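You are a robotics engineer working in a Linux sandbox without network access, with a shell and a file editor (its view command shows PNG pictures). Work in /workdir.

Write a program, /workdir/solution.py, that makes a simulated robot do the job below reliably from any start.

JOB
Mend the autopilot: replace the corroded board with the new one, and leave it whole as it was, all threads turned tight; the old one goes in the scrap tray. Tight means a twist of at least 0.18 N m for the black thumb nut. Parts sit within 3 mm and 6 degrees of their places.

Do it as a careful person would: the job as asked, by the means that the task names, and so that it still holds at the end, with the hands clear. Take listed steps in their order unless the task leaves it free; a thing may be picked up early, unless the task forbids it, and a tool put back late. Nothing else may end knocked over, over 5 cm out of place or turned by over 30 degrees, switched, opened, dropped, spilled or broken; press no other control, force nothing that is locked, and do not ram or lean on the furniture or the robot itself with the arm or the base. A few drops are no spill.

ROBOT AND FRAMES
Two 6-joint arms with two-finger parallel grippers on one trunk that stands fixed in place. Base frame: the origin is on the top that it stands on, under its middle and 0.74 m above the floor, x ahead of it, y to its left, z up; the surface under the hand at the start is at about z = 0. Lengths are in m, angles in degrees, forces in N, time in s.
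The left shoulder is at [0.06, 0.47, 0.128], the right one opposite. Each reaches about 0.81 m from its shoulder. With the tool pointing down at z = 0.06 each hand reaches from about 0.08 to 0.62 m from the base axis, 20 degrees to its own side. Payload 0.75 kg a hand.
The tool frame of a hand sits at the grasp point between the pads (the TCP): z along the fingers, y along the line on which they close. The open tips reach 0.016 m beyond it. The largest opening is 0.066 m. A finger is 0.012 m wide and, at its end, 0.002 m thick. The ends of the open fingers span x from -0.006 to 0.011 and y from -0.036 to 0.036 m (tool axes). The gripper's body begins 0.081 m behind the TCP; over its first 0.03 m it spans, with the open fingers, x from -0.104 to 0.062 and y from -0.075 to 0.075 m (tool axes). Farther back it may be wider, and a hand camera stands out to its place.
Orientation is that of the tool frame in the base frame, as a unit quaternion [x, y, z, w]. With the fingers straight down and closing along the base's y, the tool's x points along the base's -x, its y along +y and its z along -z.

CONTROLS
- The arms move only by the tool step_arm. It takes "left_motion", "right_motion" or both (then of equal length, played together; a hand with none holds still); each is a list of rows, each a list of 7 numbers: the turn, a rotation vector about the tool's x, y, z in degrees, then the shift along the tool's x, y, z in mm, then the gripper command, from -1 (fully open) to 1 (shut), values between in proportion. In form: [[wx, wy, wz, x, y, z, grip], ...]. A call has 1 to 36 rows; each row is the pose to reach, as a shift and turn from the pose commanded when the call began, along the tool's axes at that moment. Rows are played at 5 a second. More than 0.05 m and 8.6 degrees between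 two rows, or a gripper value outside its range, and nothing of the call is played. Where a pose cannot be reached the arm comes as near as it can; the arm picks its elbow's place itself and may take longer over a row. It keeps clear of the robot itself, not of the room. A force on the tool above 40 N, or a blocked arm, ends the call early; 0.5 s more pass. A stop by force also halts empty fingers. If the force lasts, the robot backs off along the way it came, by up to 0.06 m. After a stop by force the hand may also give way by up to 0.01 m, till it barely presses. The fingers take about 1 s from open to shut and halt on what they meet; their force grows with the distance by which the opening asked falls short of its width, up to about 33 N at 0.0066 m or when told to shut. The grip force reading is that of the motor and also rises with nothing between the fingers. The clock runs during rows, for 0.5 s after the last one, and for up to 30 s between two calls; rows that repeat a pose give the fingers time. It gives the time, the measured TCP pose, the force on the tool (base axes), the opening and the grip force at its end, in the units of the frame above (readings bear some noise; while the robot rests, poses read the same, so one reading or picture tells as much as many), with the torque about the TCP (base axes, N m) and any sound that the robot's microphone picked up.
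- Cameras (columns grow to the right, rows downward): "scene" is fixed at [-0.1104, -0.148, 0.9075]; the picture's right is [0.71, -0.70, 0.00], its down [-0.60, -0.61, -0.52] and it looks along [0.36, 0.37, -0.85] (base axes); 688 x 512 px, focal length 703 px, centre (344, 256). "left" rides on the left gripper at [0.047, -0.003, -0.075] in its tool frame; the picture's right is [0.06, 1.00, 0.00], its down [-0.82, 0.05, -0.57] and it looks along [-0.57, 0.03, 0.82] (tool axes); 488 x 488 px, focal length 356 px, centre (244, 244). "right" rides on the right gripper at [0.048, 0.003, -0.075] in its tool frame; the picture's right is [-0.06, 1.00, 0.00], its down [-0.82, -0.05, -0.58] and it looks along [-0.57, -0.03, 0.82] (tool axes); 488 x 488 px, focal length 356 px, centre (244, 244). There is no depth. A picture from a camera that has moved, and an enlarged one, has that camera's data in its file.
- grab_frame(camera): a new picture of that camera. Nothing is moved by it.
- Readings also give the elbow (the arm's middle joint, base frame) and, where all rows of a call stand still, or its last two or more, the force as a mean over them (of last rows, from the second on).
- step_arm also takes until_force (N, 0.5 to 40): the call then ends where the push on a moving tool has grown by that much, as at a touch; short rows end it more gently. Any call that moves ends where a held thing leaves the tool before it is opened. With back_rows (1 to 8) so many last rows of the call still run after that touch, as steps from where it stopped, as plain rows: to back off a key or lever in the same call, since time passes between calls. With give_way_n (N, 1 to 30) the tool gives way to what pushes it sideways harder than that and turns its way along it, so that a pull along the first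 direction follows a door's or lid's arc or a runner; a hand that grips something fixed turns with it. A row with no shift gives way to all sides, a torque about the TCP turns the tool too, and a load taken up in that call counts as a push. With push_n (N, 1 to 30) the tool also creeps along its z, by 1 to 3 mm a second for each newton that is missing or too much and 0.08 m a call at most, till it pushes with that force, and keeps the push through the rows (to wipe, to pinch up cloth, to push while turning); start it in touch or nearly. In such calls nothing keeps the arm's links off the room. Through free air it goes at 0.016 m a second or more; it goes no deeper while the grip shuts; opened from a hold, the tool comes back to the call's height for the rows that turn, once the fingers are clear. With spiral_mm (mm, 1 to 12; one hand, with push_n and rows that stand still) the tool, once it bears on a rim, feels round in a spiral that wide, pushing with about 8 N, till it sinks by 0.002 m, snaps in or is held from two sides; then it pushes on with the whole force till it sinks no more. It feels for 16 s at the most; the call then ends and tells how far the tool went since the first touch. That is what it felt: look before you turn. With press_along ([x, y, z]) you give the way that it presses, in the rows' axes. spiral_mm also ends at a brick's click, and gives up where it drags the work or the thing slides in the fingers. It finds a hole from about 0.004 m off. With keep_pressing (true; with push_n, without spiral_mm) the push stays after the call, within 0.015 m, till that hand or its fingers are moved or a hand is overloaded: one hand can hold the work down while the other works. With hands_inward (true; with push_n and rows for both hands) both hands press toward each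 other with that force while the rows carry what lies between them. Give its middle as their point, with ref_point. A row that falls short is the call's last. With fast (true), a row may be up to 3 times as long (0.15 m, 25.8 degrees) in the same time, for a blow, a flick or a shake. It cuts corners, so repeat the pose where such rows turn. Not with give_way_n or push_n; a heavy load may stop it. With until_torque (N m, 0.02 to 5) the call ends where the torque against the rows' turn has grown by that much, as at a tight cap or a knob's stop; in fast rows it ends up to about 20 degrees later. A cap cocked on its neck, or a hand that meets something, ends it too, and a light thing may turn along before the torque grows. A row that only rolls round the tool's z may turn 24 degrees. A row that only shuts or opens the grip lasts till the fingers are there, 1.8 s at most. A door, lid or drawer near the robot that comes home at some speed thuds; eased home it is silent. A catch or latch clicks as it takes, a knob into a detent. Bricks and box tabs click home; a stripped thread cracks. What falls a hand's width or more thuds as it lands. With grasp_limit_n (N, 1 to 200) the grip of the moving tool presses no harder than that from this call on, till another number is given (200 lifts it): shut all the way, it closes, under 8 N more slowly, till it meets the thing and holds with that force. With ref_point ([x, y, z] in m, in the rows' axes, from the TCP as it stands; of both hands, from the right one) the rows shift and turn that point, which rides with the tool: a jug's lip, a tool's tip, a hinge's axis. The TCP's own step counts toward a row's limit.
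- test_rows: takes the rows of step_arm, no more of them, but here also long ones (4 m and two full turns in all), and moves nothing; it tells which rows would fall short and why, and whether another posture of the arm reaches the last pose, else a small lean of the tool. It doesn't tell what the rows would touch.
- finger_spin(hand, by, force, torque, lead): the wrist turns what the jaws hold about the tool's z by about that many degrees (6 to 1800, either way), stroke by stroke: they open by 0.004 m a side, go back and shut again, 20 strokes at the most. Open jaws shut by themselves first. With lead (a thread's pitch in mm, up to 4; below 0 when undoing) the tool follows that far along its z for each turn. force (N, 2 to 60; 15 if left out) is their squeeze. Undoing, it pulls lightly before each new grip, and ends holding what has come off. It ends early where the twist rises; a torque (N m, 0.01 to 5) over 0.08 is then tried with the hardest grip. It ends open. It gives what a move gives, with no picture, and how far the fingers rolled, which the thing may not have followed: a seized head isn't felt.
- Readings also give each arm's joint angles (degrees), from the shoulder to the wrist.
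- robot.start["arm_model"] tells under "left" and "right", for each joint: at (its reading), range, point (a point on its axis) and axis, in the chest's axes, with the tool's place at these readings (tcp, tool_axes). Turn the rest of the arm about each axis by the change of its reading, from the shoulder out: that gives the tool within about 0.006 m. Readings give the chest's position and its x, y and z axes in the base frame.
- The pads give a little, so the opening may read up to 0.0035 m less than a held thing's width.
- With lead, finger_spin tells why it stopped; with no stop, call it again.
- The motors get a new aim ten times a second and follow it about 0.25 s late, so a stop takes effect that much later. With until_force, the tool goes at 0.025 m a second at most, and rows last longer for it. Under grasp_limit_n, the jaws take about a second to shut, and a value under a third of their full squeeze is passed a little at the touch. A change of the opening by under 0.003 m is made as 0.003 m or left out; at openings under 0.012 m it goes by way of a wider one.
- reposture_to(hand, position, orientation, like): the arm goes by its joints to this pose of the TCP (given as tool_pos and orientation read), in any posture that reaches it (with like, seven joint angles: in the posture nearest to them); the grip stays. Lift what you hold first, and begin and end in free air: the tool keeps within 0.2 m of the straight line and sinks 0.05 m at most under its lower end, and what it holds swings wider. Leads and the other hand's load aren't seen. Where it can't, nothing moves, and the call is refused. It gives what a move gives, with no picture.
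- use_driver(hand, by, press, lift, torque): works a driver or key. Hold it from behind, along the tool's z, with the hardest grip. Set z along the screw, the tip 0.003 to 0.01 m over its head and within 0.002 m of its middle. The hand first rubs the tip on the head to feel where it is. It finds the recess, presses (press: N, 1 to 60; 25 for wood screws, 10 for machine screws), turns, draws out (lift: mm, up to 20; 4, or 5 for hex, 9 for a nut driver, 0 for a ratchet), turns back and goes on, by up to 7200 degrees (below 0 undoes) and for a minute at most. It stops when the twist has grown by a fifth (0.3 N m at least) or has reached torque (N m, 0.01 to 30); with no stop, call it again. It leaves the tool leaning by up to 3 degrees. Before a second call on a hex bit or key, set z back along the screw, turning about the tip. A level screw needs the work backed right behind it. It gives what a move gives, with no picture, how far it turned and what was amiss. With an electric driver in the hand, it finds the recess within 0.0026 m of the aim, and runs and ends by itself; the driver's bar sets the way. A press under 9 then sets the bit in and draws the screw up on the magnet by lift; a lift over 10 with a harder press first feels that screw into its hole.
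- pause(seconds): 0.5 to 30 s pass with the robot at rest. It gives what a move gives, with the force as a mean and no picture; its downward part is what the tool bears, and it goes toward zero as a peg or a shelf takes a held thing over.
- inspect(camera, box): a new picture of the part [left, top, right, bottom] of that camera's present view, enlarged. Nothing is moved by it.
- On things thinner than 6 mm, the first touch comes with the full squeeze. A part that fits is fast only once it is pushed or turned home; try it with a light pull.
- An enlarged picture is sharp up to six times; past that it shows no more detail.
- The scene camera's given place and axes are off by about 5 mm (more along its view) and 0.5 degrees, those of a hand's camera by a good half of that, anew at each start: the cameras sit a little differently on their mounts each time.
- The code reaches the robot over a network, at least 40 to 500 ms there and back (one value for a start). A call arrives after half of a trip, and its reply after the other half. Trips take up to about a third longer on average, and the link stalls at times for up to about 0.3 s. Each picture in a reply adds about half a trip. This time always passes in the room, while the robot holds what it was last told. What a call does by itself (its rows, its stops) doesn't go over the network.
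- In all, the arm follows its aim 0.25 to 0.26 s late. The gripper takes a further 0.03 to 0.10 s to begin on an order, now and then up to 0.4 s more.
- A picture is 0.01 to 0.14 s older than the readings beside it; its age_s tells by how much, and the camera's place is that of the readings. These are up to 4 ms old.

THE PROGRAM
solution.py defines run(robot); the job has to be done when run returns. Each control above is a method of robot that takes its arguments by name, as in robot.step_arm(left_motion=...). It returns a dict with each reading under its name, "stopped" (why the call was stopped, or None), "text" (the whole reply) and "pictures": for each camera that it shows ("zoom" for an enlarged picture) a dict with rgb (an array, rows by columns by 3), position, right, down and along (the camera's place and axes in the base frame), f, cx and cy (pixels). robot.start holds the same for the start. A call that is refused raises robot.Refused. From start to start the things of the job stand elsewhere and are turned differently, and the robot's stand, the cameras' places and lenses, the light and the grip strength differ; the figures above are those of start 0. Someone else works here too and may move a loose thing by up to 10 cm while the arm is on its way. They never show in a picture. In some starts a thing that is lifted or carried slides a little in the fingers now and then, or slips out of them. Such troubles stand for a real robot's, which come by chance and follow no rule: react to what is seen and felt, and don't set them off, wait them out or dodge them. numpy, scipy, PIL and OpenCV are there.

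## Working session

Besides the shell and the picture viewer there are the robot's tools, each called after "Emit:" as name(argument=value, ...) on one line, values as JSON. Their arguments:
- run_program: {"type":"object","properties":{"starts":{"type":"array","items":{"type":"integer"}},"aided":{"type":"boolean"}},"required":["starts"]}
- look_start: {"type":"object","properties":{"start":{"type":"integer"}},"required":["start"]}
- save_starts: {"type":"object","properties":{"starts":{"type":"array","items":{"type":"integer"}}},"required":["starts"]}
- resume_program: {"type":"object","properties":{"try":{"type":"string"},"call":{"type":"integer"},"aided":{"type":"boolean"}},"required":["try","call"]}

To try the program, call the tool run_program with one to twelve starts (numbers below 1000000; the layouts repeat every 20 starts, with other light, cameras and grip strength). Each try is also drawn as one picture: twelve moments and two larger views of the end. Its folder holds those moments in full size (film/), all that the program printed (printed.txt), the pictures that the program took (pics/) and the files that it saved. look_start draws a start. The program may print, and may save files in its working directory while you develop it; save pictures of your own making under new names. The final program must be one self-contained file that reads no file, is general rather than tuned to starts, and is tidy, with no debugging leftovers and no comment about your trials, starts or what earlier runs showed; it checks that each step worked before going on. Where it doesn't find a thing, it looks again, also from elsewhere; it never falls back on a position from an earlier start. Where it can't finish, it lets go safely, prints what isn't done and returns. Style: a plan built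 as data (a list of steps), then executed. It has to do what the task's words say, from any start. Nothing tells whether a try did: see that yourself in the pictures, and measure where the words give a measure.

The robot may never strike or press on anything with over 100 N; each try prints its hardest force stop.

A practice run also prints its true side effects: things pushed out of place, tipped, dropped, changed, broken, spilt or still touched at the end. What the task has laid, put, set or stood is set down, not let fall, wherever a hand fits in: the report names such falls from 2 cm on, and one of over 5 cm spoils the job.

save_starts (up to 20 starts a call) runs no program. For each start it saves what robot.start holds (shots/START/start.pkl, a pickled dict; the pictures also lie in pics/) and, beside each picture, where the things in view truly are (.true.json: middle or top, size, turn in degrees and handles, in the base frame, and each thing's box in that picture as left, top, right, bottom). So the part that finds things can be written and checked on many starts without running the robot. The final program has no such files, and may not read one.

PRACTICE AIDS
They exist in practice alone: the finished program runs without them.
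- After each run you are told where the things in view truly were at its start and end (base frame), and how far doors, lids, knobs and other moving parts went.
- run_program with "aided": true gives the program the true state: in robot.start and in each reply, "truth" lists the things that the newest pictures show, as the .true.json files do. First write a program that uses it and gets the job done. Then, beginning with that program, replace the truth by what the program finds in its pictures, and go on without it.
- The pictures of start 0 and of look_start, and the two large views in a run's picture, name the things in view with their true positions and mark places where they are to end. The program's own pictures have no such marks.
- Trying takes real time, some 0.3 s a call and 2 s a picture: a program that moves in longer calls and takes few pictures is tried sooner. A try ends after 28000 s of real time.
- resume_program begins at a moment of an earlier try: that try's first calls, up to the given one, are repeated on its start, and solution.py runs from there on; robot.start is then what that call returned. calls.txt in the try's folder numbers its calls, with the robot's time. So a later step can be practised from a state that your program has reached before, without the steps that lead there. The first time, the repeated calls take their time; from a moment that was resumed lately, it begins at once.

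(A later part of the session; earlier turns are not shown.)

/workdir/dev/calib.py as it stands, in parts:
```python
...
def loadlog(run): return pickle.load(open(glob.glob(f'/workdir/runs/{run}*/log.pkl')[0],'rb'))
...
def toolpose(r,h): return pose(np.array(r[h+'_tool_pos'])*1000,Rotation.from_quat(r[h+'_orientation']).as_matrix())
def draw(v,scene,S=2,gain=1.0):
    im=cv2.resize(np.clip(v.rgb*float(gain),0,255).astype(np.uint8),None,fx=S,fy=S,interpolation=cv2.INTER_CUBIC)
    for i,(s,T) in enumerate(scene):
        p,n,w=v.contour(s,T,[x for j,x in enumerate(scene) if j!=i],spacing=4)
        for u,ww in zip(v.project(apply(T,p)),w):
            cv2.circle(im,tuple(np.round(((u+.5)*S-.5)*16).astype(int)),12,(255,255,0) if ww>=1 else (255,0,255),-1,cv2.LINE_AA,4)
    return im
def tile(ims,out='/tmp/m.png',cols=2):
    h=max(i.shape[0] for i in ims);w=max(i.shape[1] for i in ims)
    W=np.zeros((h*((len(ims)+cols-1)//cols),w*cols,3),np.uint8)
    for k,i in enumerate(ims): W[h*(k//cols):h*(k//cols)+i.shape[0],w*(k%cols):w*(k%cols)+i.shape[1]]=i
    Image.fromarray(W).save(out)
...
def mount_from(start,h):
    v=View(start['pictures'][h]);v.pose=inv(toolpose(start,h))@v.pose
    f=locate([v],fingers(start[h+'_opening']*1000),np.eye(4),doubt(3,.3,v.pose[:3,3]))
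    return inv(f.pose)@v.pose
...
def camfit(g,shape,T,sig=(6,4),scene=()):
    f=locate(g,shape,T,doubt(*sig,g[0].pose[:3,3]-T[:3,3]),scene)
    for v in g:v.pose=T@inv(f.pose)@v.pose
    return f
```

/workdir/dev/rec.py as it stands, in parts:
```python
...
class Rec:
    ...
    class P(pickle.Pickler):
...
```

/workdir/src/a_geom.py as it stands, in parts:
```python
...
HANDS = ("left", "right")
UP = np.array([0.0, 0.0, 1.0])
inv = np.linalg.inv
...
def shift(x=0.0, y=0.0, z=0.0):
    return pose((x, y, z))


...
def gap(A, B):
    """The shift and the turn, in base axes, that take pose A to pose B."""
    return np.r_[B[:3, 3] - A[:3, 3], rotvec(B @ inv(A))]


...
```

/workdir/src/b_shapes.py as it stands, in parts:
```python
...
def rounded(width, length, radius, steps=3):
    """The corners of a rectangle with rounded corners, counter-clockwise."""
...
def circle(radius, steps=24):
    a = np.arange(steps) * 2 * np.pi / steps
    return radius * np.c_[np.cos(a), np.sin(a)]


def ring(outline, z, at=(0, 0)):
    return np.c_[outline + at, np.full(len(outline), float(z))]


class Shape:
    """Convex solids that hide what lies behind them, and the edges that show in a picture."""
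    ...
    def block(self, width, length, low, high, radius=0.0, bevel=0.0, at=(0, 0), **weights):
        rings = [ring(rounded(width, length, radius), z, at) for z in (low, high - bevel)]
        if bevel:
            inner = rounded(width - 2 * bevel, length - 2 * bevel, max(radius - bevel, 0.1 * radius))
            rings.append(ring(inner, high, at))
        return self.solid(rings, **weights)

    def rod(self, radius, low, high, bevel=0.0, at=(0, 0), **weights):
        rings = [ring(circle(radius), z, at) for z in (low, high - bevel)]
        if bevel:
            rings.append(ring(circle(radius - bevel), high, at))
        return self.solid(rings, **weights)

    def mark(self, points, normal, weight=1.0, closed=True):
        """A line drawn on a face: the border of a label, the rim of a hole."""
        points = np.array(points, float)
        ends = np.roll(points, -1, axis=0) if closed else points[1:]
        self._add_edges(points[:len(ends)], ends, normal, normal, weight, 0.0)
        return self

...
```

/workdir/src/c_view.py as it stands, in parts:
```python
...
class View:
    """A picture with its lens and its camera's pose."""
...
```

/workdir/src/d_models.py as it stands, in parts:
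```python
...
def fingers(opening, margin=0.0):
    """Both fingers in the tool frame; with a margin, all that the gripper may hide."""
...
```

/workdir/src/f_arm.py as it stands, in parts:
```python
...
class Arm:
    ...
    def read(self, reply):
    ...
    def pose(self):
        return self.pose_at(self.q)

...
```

View /tmp/m.png

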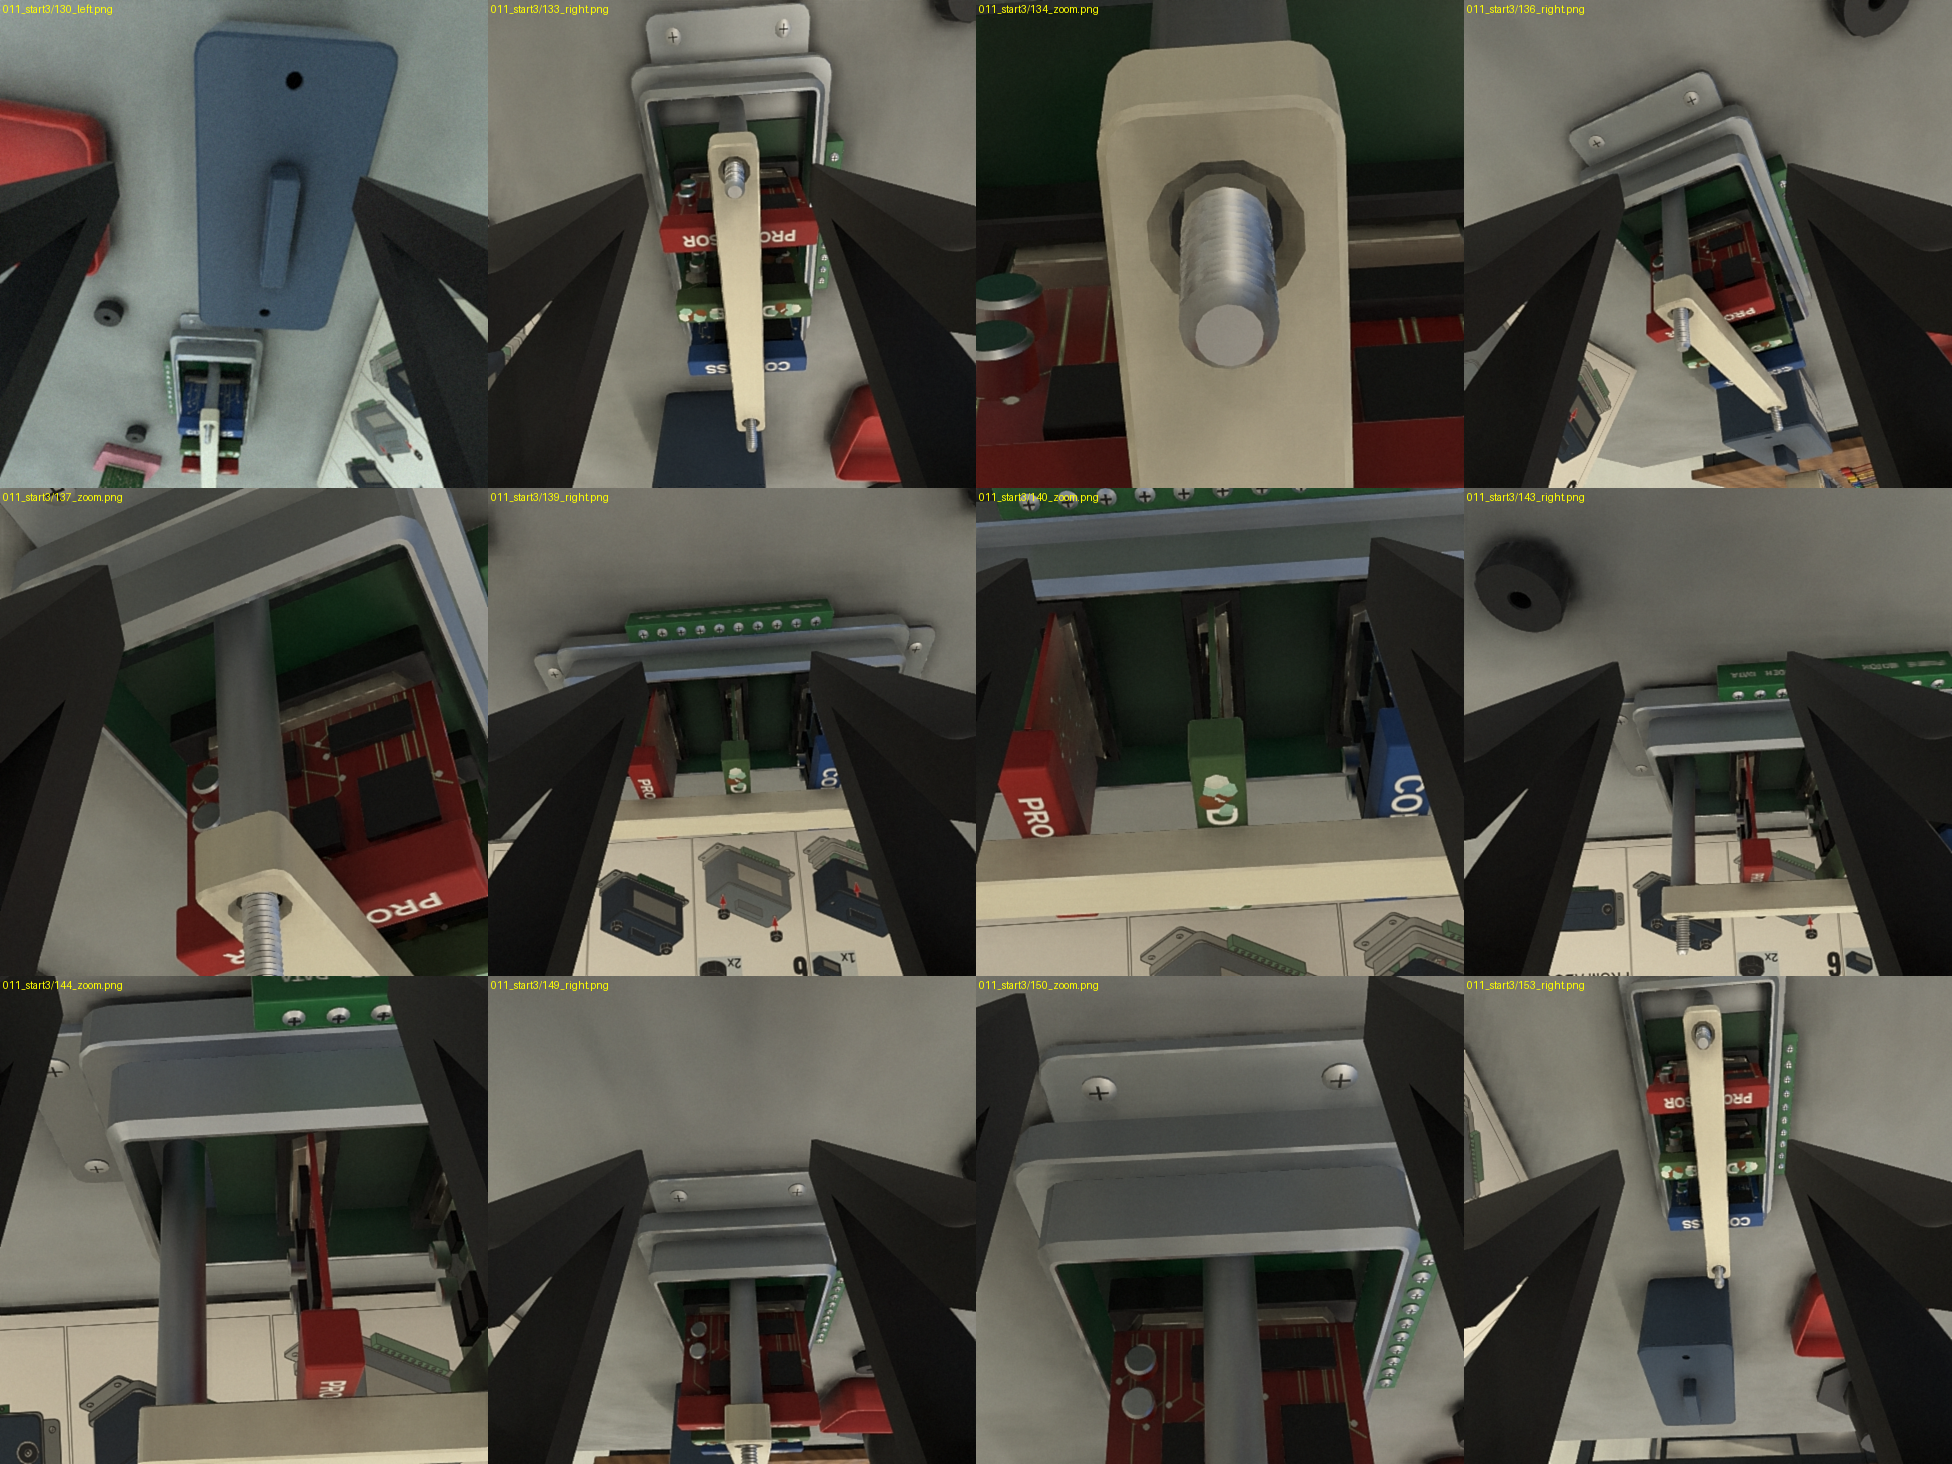

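View /tmp/m2.png

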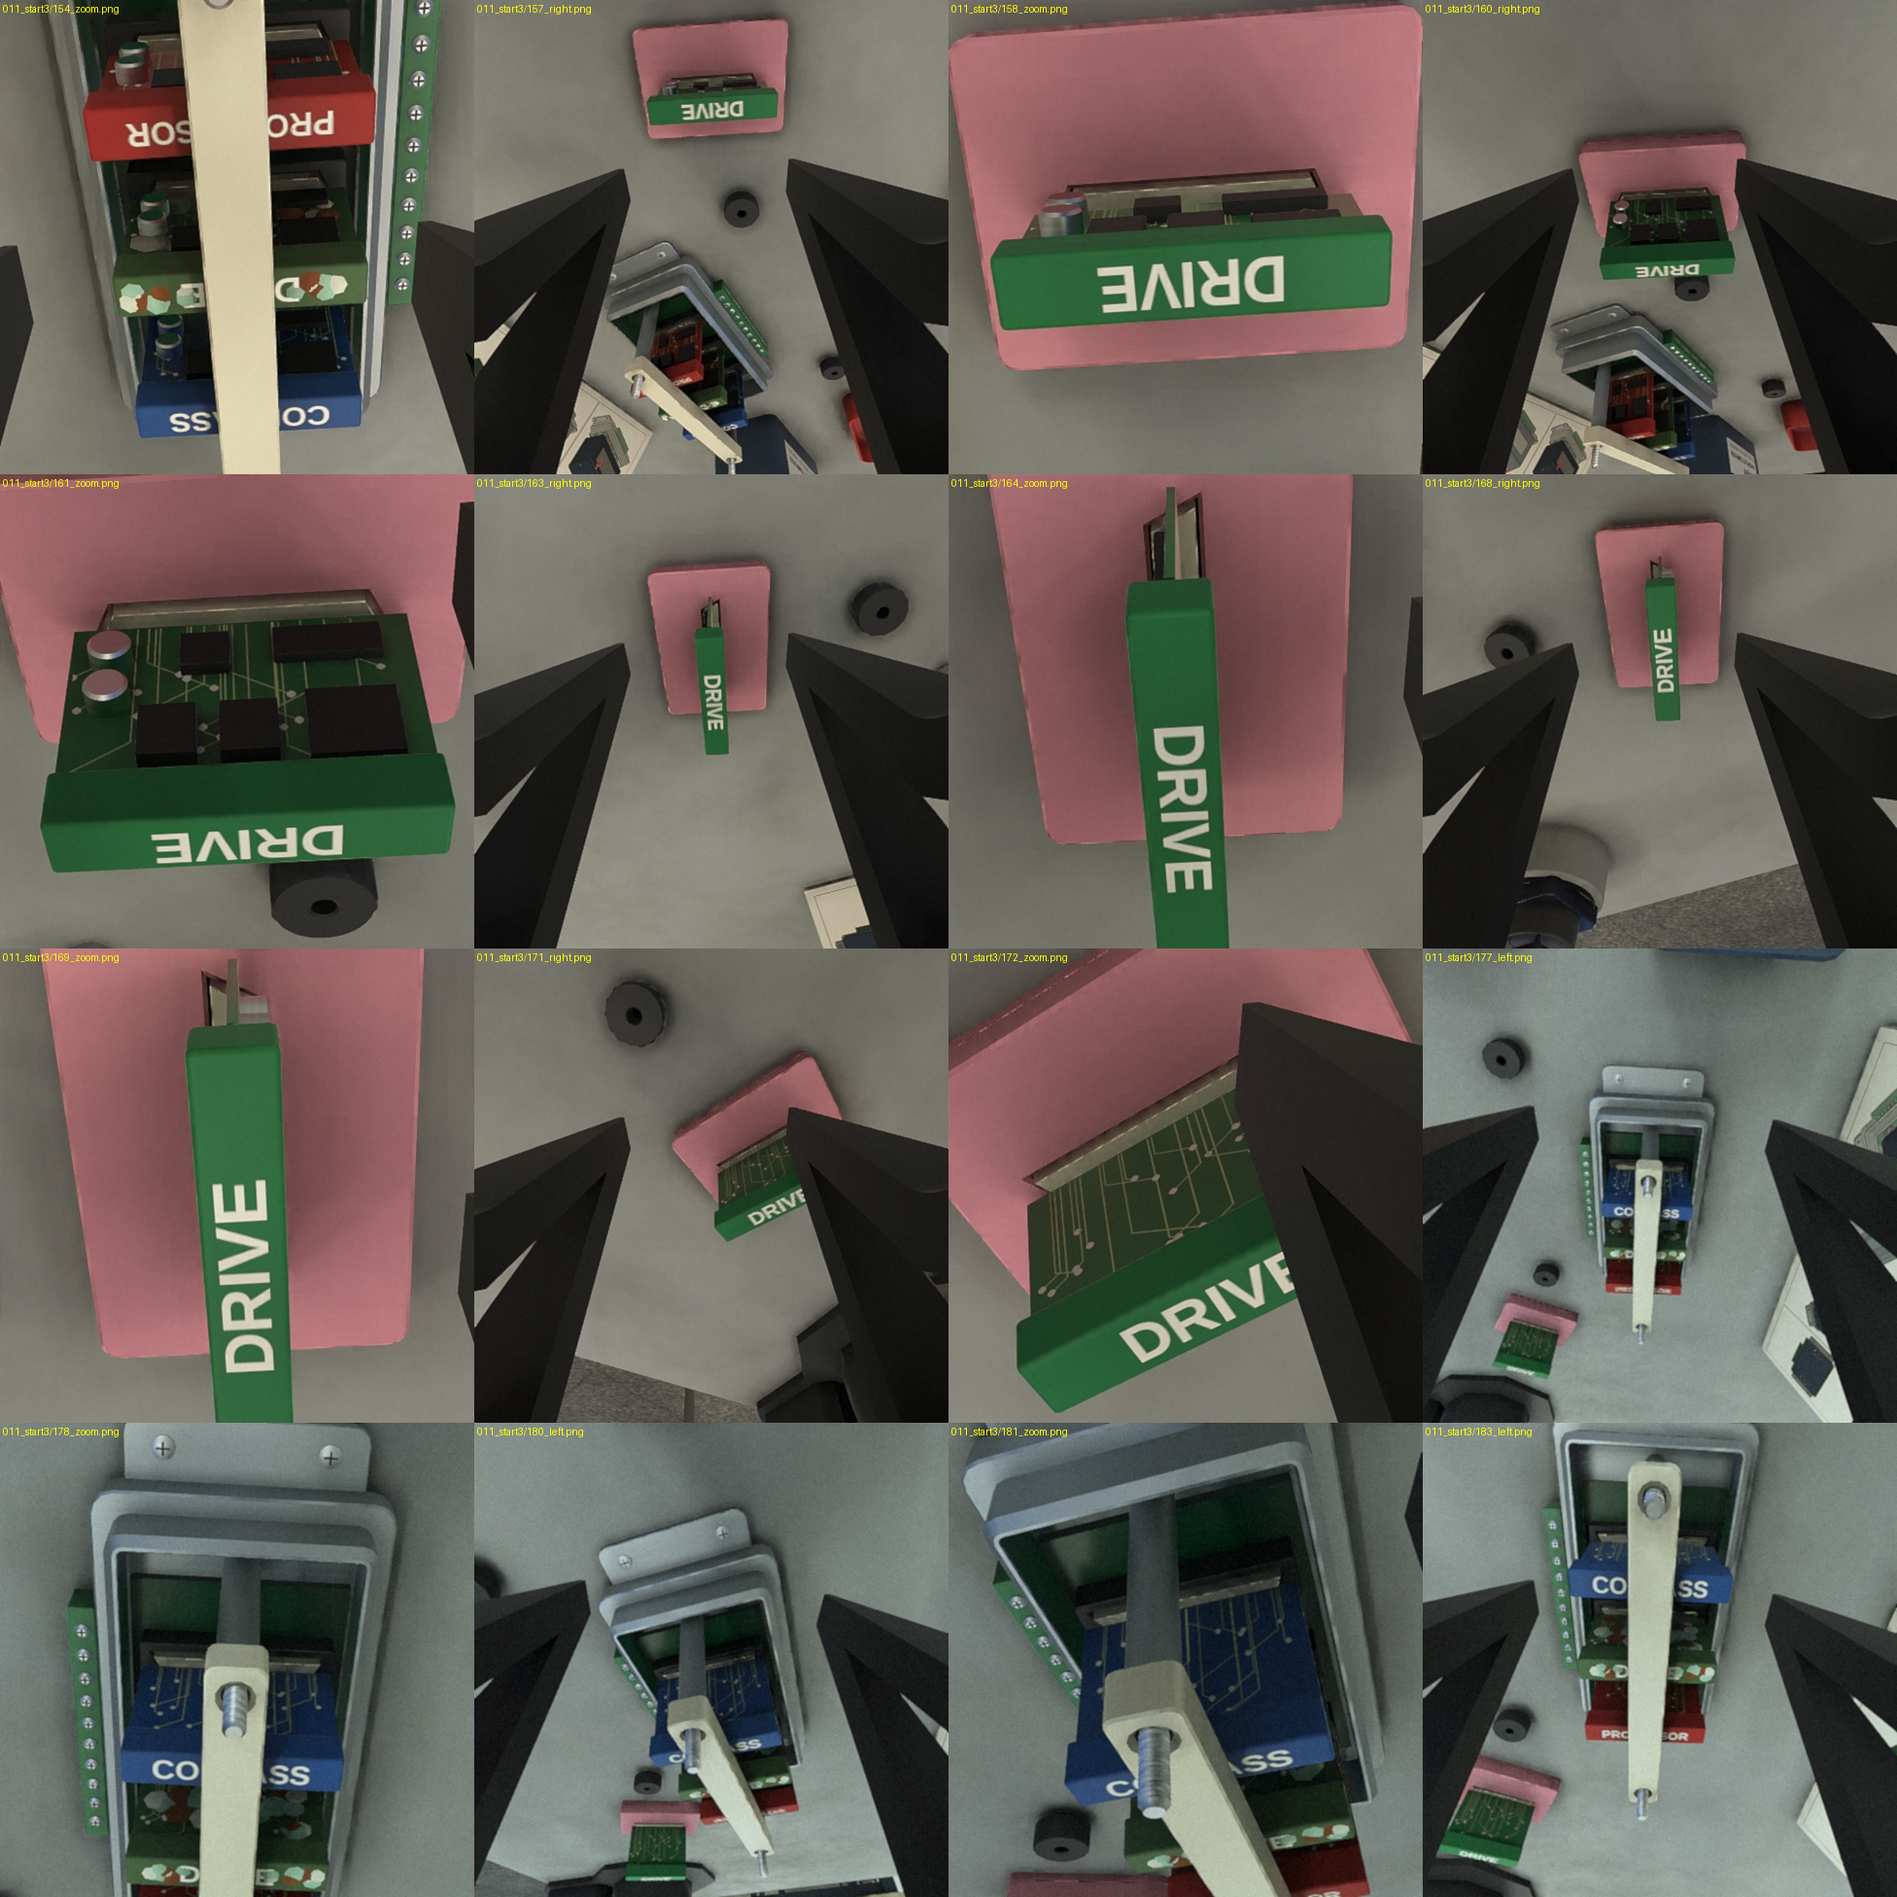

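View /tmp/m3.png

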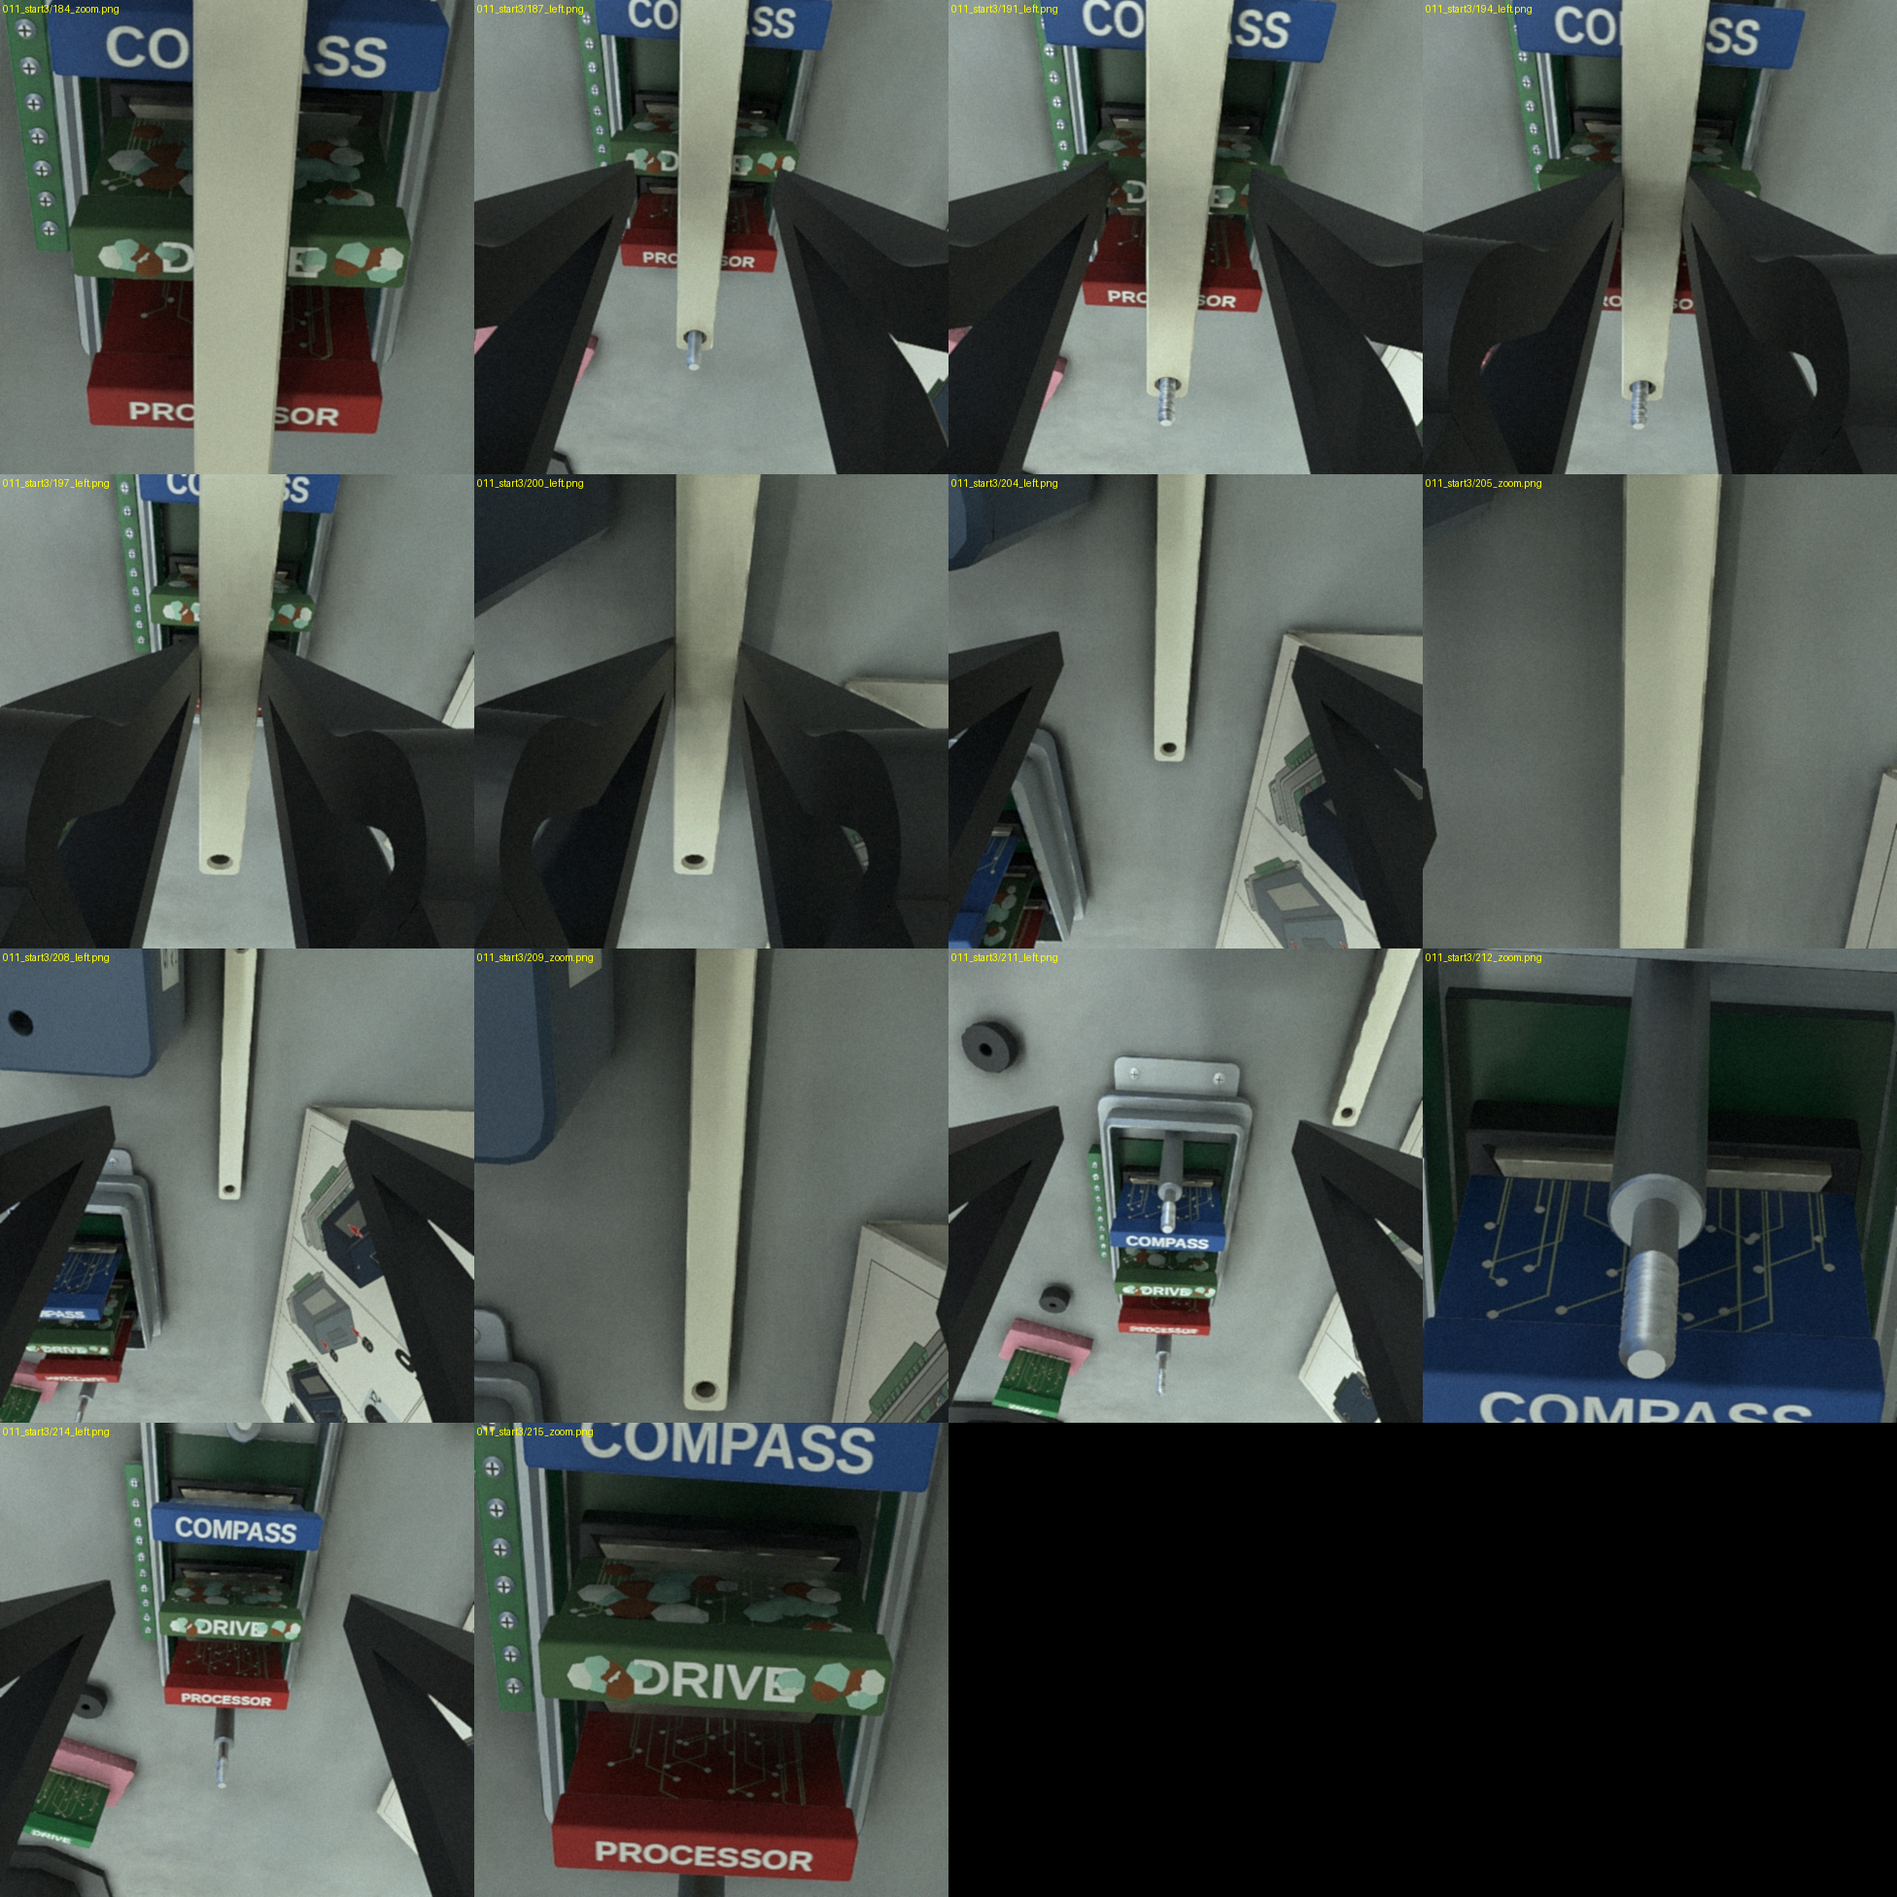

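```bash
cd /workdir; python3 - <<'EOF'
import json,glob,numpy as np
for s in range(20):
    d={}
    for f in glob.glob(f'shots/{s}/pics/*.true.json'):
        for t in json.load(open(f))['things']:
            if 'centre' in t: d[t['name']]=(np.array(t['centre'][:2])*1000,t['yaw'])
    def g(n): 
        return ('(%4.0f,%5.0f,%5.0f)'%(*d[n][0],d[n][1]+90)) if n in d else ' '*18
    def dist(n,sy): return np.hypot(d[n][0][0]-60,d[n][0][1]-sy) if n in d else 0
    print('%2d'%s,'ap',g('autopilot cover'),'L%4.0f R%4.0f'%(dist('autopilot cover',470),dist('autopilot cover',-470)),'new',g('board stand') if 'board stand' in d else g('new board'),'L%4.0f R%4.0f'%(dist('new board',470),dist('new board',-470)),'tray',g('scrap tray'),'L%4.0f R%4.0f'%(dist('scrap tray',470),dist('scrap tray',-470)),'leaf',g('leaflet'))
EOF
```

```text
 0 ap ( 360,   50,    0) L 516 R 600 new ( 283, -166,   17) L 674 R 377 tray ( 276,  384,   20) L 232 R 881 leaf ( 602,   49,  -19)
 1 ap ( 310,    0,    0) L 532 R 532 new ( 241, -271,  -11) L 763 R 269 tray ( 133,  239,   24) L 242 R 713 leaf ( 520, -122,   13)
 2 ap ( 360,    0,    0) L 558 R 558 new ( 339, -262,    8) L 783 R 348 tray ( 380,  314,   23) L 356 R 847 leaf ( 666,  104,   -7)
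 3 ap ( 310,    0,    0) L 532 R 532 new ( 175, -212,  -25) L 692 R 282 tray ( 153,  261,   -7) L 229 R 737 leaf ( 572,  -51,    1)
 4 ap ( 360,   50,    0) L 516 R 600 new ( 288, -207,   17) L 714 R 348 tray ( 247,  332,  -29) L 232 R 824 leaf ( 587,  120,  -13)
 5 ap ( 360,  150,    0) L 439 R 689 new ( 271,  -71,   15) L 581 R 451 tray ( 253,  368,  -26) L 218 R 860 leaf ( 672,  186,    8)
 6 ap ( 310,    0,    0) L 532 R 532 new ( 238, -186,  -30) L 680 R 335 tray ( 215,  227,   11) L 288 R 714 leaf ( 584,  -98,   -5)
 7 ap ( 210, -100,    0) L 589 R 399 new (  50, -274,    7) L 744 R 196 tray ( 187,  279,  -12) L 229 R 760 leaf ( 472,  -99,   12)
 8 ap ( 310,    0,    0) L 532 R 532 new ( 155, -147,   19) L 624 R 337 tray (  97,  251,   -5) L 222 R 722 leaf ( 583,   85,   -6)
 9 ap ( 310,    0,    0) L 532 R 532 new ( 306, -288,  -32) L 797 R 306 tray ( 279,  352,  -21) L 249 R 851 leaf ( 569,   95,   -7)
10 ap ( 360,    0,    0) L 558 R 558 new ( 320, -209,  -32) L 727 R 368 tray ( 337,  383,  -13) L 290 R 897 leaf ( 538,   -9,   -5)
11 ap ( 260,  -50,    0) L 557 R 465 new ( 167, -295,   37) L 772 R 205 tray ( 259,  256,  -20) L 292 R 753 leaf ( 530,   78,  -19)
12 ap ( 310,    0,    0) L 532 R 532 new ( 148, -216,   -6) L 692 R 269 tray ( 220,  231,   -2) L 288 R 719 leaf ( 555,  -21,  -20)
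13 ap ( 360,    0,    0) L 558 R 558 new ( 198, -177,   18) L 662 R 324 tray ( 162,  209,  -12) L 280 R 687 leaf ( 600, -137,  -17)
14 ap ( 310,  150,    0) L 406 R 669 new ( 361,  -25,   -5) L 579 R 537 tray ( 313,  490,   26) L 254 R 993 leaf ( 587,  193,    5)
15 ap ( 360,   50,    0) L 516 R 600 new ( 366, -162,   -9) L 702 R 434 tray ( 234,  302,  -23) L 242 R 791 leaf ( 614,  133,    9)
16 ap ( 210,    0,    0) L 493 R 493 new ( 280, -262,   29) L 764 R 303 tray ( 182,  235,  -39) L 265 R 715 leaf ( 437,  121,  -14)
17 ap ( 210,    0,    0) L 493 R 493 new ( 267, -187,   38) L 689 R 351 tray ( 120,  226,   39) L 251 R 699 leaf ( 480,  -19,    5)
18 ap ( 360,   50,    0) L 516 R 600 new ( 301, -197,  -23) L 709 R 364 tray ( 223,  274,   36) L 255 R 762 leaf ( 613,   97,   -5)
19 ap ( 360,  -50,    0) L 600 R 516 new ( 210, -249,   15) L 734 R 267 tray ( 349,  328,   -1) L 322 R 849 leaf ( 584,    6,   13)
```

```bash
cd /workdir; cat >> dev/calib.py <<'EOF'
def groups_of(run,first=None):
    L=loadlog(run);G=[];S0=(loadlog(first) if first else L)[0][2];M={h:mount_from(S0,h) for h in HANDS};last=L[0][2];prev={}
    for i,(n,k,r) in enumerate(L):
        if 'left_tool_pos' in r: last=r;prev={}
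        if n in('grab_frame','inspect'):
            h=k['camera'];v=View(list(r['pictures'].values())[0]);v.h=h;v.call=i;v.truth=r.get('truth');v.read=v.pose.copy();v.r={a:b for a,b in last.items() if a not in('pictures','text')}
            if h!='scene':
                v.tool=toolpose(last,h);v.op=last[h+'_opening']*1000;v.mount=M[h];v.pose=v.tool@M[h]
                v.blockers=[(fingers(v.op,.8),inv(M[h]))]
            if h in prev: prev[h].append(v)
            else: prev[h]=[v];G.append(prev[h])
    return G
EOF
cat > dev/pm2.py <<'EOF'
PB=dict(ow=86,ol=180,orad=7,oz=32,ob=2,iw=78,il=172,ir=3,pr=6,pz=87,sr2=3,sz2=118,sb=1,hl=64,hw=12,h0=73,h1=86,hr=1,hb=.7,bl2=170,bw2=16,b0=87,b1=99,br2=3,bb2=.7,bh=5.2,pw=60,p0=32,ty=53.7,tx=-60,tz=14.7,fw=79.4,fl=235.2,fz=4.1,fr=6,bw=100.2,bl=194.2,br=10.6,bb=.9,sx=27.1,sy=108,sr=3.9,sz=4.7)
def barshape(P):
    s=Shape().block(P['bw2'],P['bl2'],P['b0'],P['b1'],P['br2'],P['bb2'],crease=.3)
    for y in (-76,76): s.mark(ring(circle(P['bh'],12),P['b1'],(0,y)),UP)
    return s
def opened(P):
    s=Shape()
    s.block(-50-P['tx'],2*P['ty'],0,P['tz'],at=((P['tx']-50)/2,0))
    s.block(P['fw'],P['fl'],0,P['fz'],P['fr'],crease=0,outline=.5).block(P['bw'],P['bl'],0,16,P['br'],P['bb'],crease=.3,outline=.5)
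    for a in (-1,1):
        for b in (-1,1): s.mark(ring(circle(P['sr'],12),P['sz'],(a*P['sx'],b*P['sy'])),UP,.5)
    s.block(P['ow'],P['ol'],16,P['oz'],P['orad'],P['ob'],crease=.3,outline=.5)
    s.mark(ring(rounded(P['iw'],P['il'],P['ir']),P['oz']),UP,1)
    for y in (-76,76): s.rod(P['pr'],P['oz'],P['pz'],at=(0,y),outline=.5).rod(P['sr2'],P['pz'],P['sz2'],P['sb'],at=(0,y))
    for y in (-42,0,42):
        s.block(P['hl'],P['hw'],P['h0'],P['h1'],P['hr'],P['hb'],at=(0,y),crease=.3).block(P['pw'],1.6,P['oz'],P['h0'],at=(0,y),crease=0,outline=.5)
    return s
EOF
cat > /tmp/t.py <<'EOF'
exec(open('/workdir/dev/calib.py').read());exec(open('/workdir/dev/pm2.py').read())
G=groups_of('011','008');T=shift(310,0,0)
print([(i,g[0].h,g[0].call,len(g)) for i,g in enumerate(G)])
ims=[];use=[4,5,6,7,8,9,15,16,17,25,26]
for i in use:
    g=G[i];sc=[(barshape(PB),T)] if i<20 else []
    s=opened(PB)
    if sc: b=sc[0][0];s.solids+=b.solids;s.edges=np.r_[s.edges,b.edges];s.crease=np.r_[s.crease,b.crease];s.outline=np.r_[s.outline,b.outline]
    f=camfit(g,s,T);print(i,f.support,f.count,gap(g[0].tool@g[0].mount,g[0].pose))
    ims.append(draw(g[0],[(s,T)],S=1.3,gain=1.3))
tile(ims,cols=3);pickle.dump([[v.pose for v in g] for g in G],open('/tmp/G.pkl','wb'))
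EOF
python3 /tmp/t.py
```

```text
[(0, 'left', 2, 1), (1, 'left', 6, 1), (2, 'left', 8, 1), (3, 'right', 10, 2), (4, 'right', 13, 2), (5, 'right', 16, 2), (6, 'right', 20, 2), (7, 'right', 25, 2), (8, 'right', 29, 2), (9, 'right', 32, 2), (10, 'right', 35, 2), (11, 'right', 38, 2), (12, 'right', 42, 2), (13, 'right', 45, 2), (14, 'left', 50, 2), (15, 'left', 53, 2), (16, 'left', 56, 2), (17, 'left', 60, 1), (18, 'left', 64, 1), (19, 'left', 66, 1), (20, 'left', 69, 1), (21, 'left', 72, 1), (22, 'left', 76, 2), (23, 'left', 79, 2), (24, 'left', 82, 2), (25, 'left', 85, 2)]
4 0.5715067907673471 884.5210600706231 [-6.65  5.94  0.31  1.89  0.2  -3.29]
5 0.5964048324960745 1071.5009220624472 [-5.05  6.73  1.87  2.72  1.25 -2.45]
6 0.5386687285611044 782.9549969635652 [-5.76  7.16  6.58  3.    3.21 -2.44]
7 0.5126472084497298 609.9989133343336 [-5.02  4.63 -0.05  1.52  0.01 -3.13]
8 0.6752929112620616 1617.2589931815114 [-7.4   5.05 -1.21  1.93  0.19 -2.62]
9 0.5985798103788819 332.1519367792415 [-7.6   7.02 -0.15  2.11  0.49 -2.83]
15 0.5651164946293861 1160.410210071981 [ 2.24 -2.6  -0.69  1.   -1.34 -3.07]
16 0.6395383109531767 1663.1193776337361 [ 1.7  -2.84 -2.8   0.58 -1.02 -2.89]
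17 0.6481226195576949 565.8110468738677 [ 2.32 -1.68 -3.54  0.12 -0.74 -2.75]
25 0.612456649247373 1393.03264871315 [ 2.23 -2.97 -2.25  0.65 -0.84 -2.87]Traceback (most recent call last):
  File "/tmp/t.py", line 6, in <module>
    g=G[i];sc=[(barshape(PB),T)] if i<20 else []
      ~^^^
IndexError: list index out of range
```

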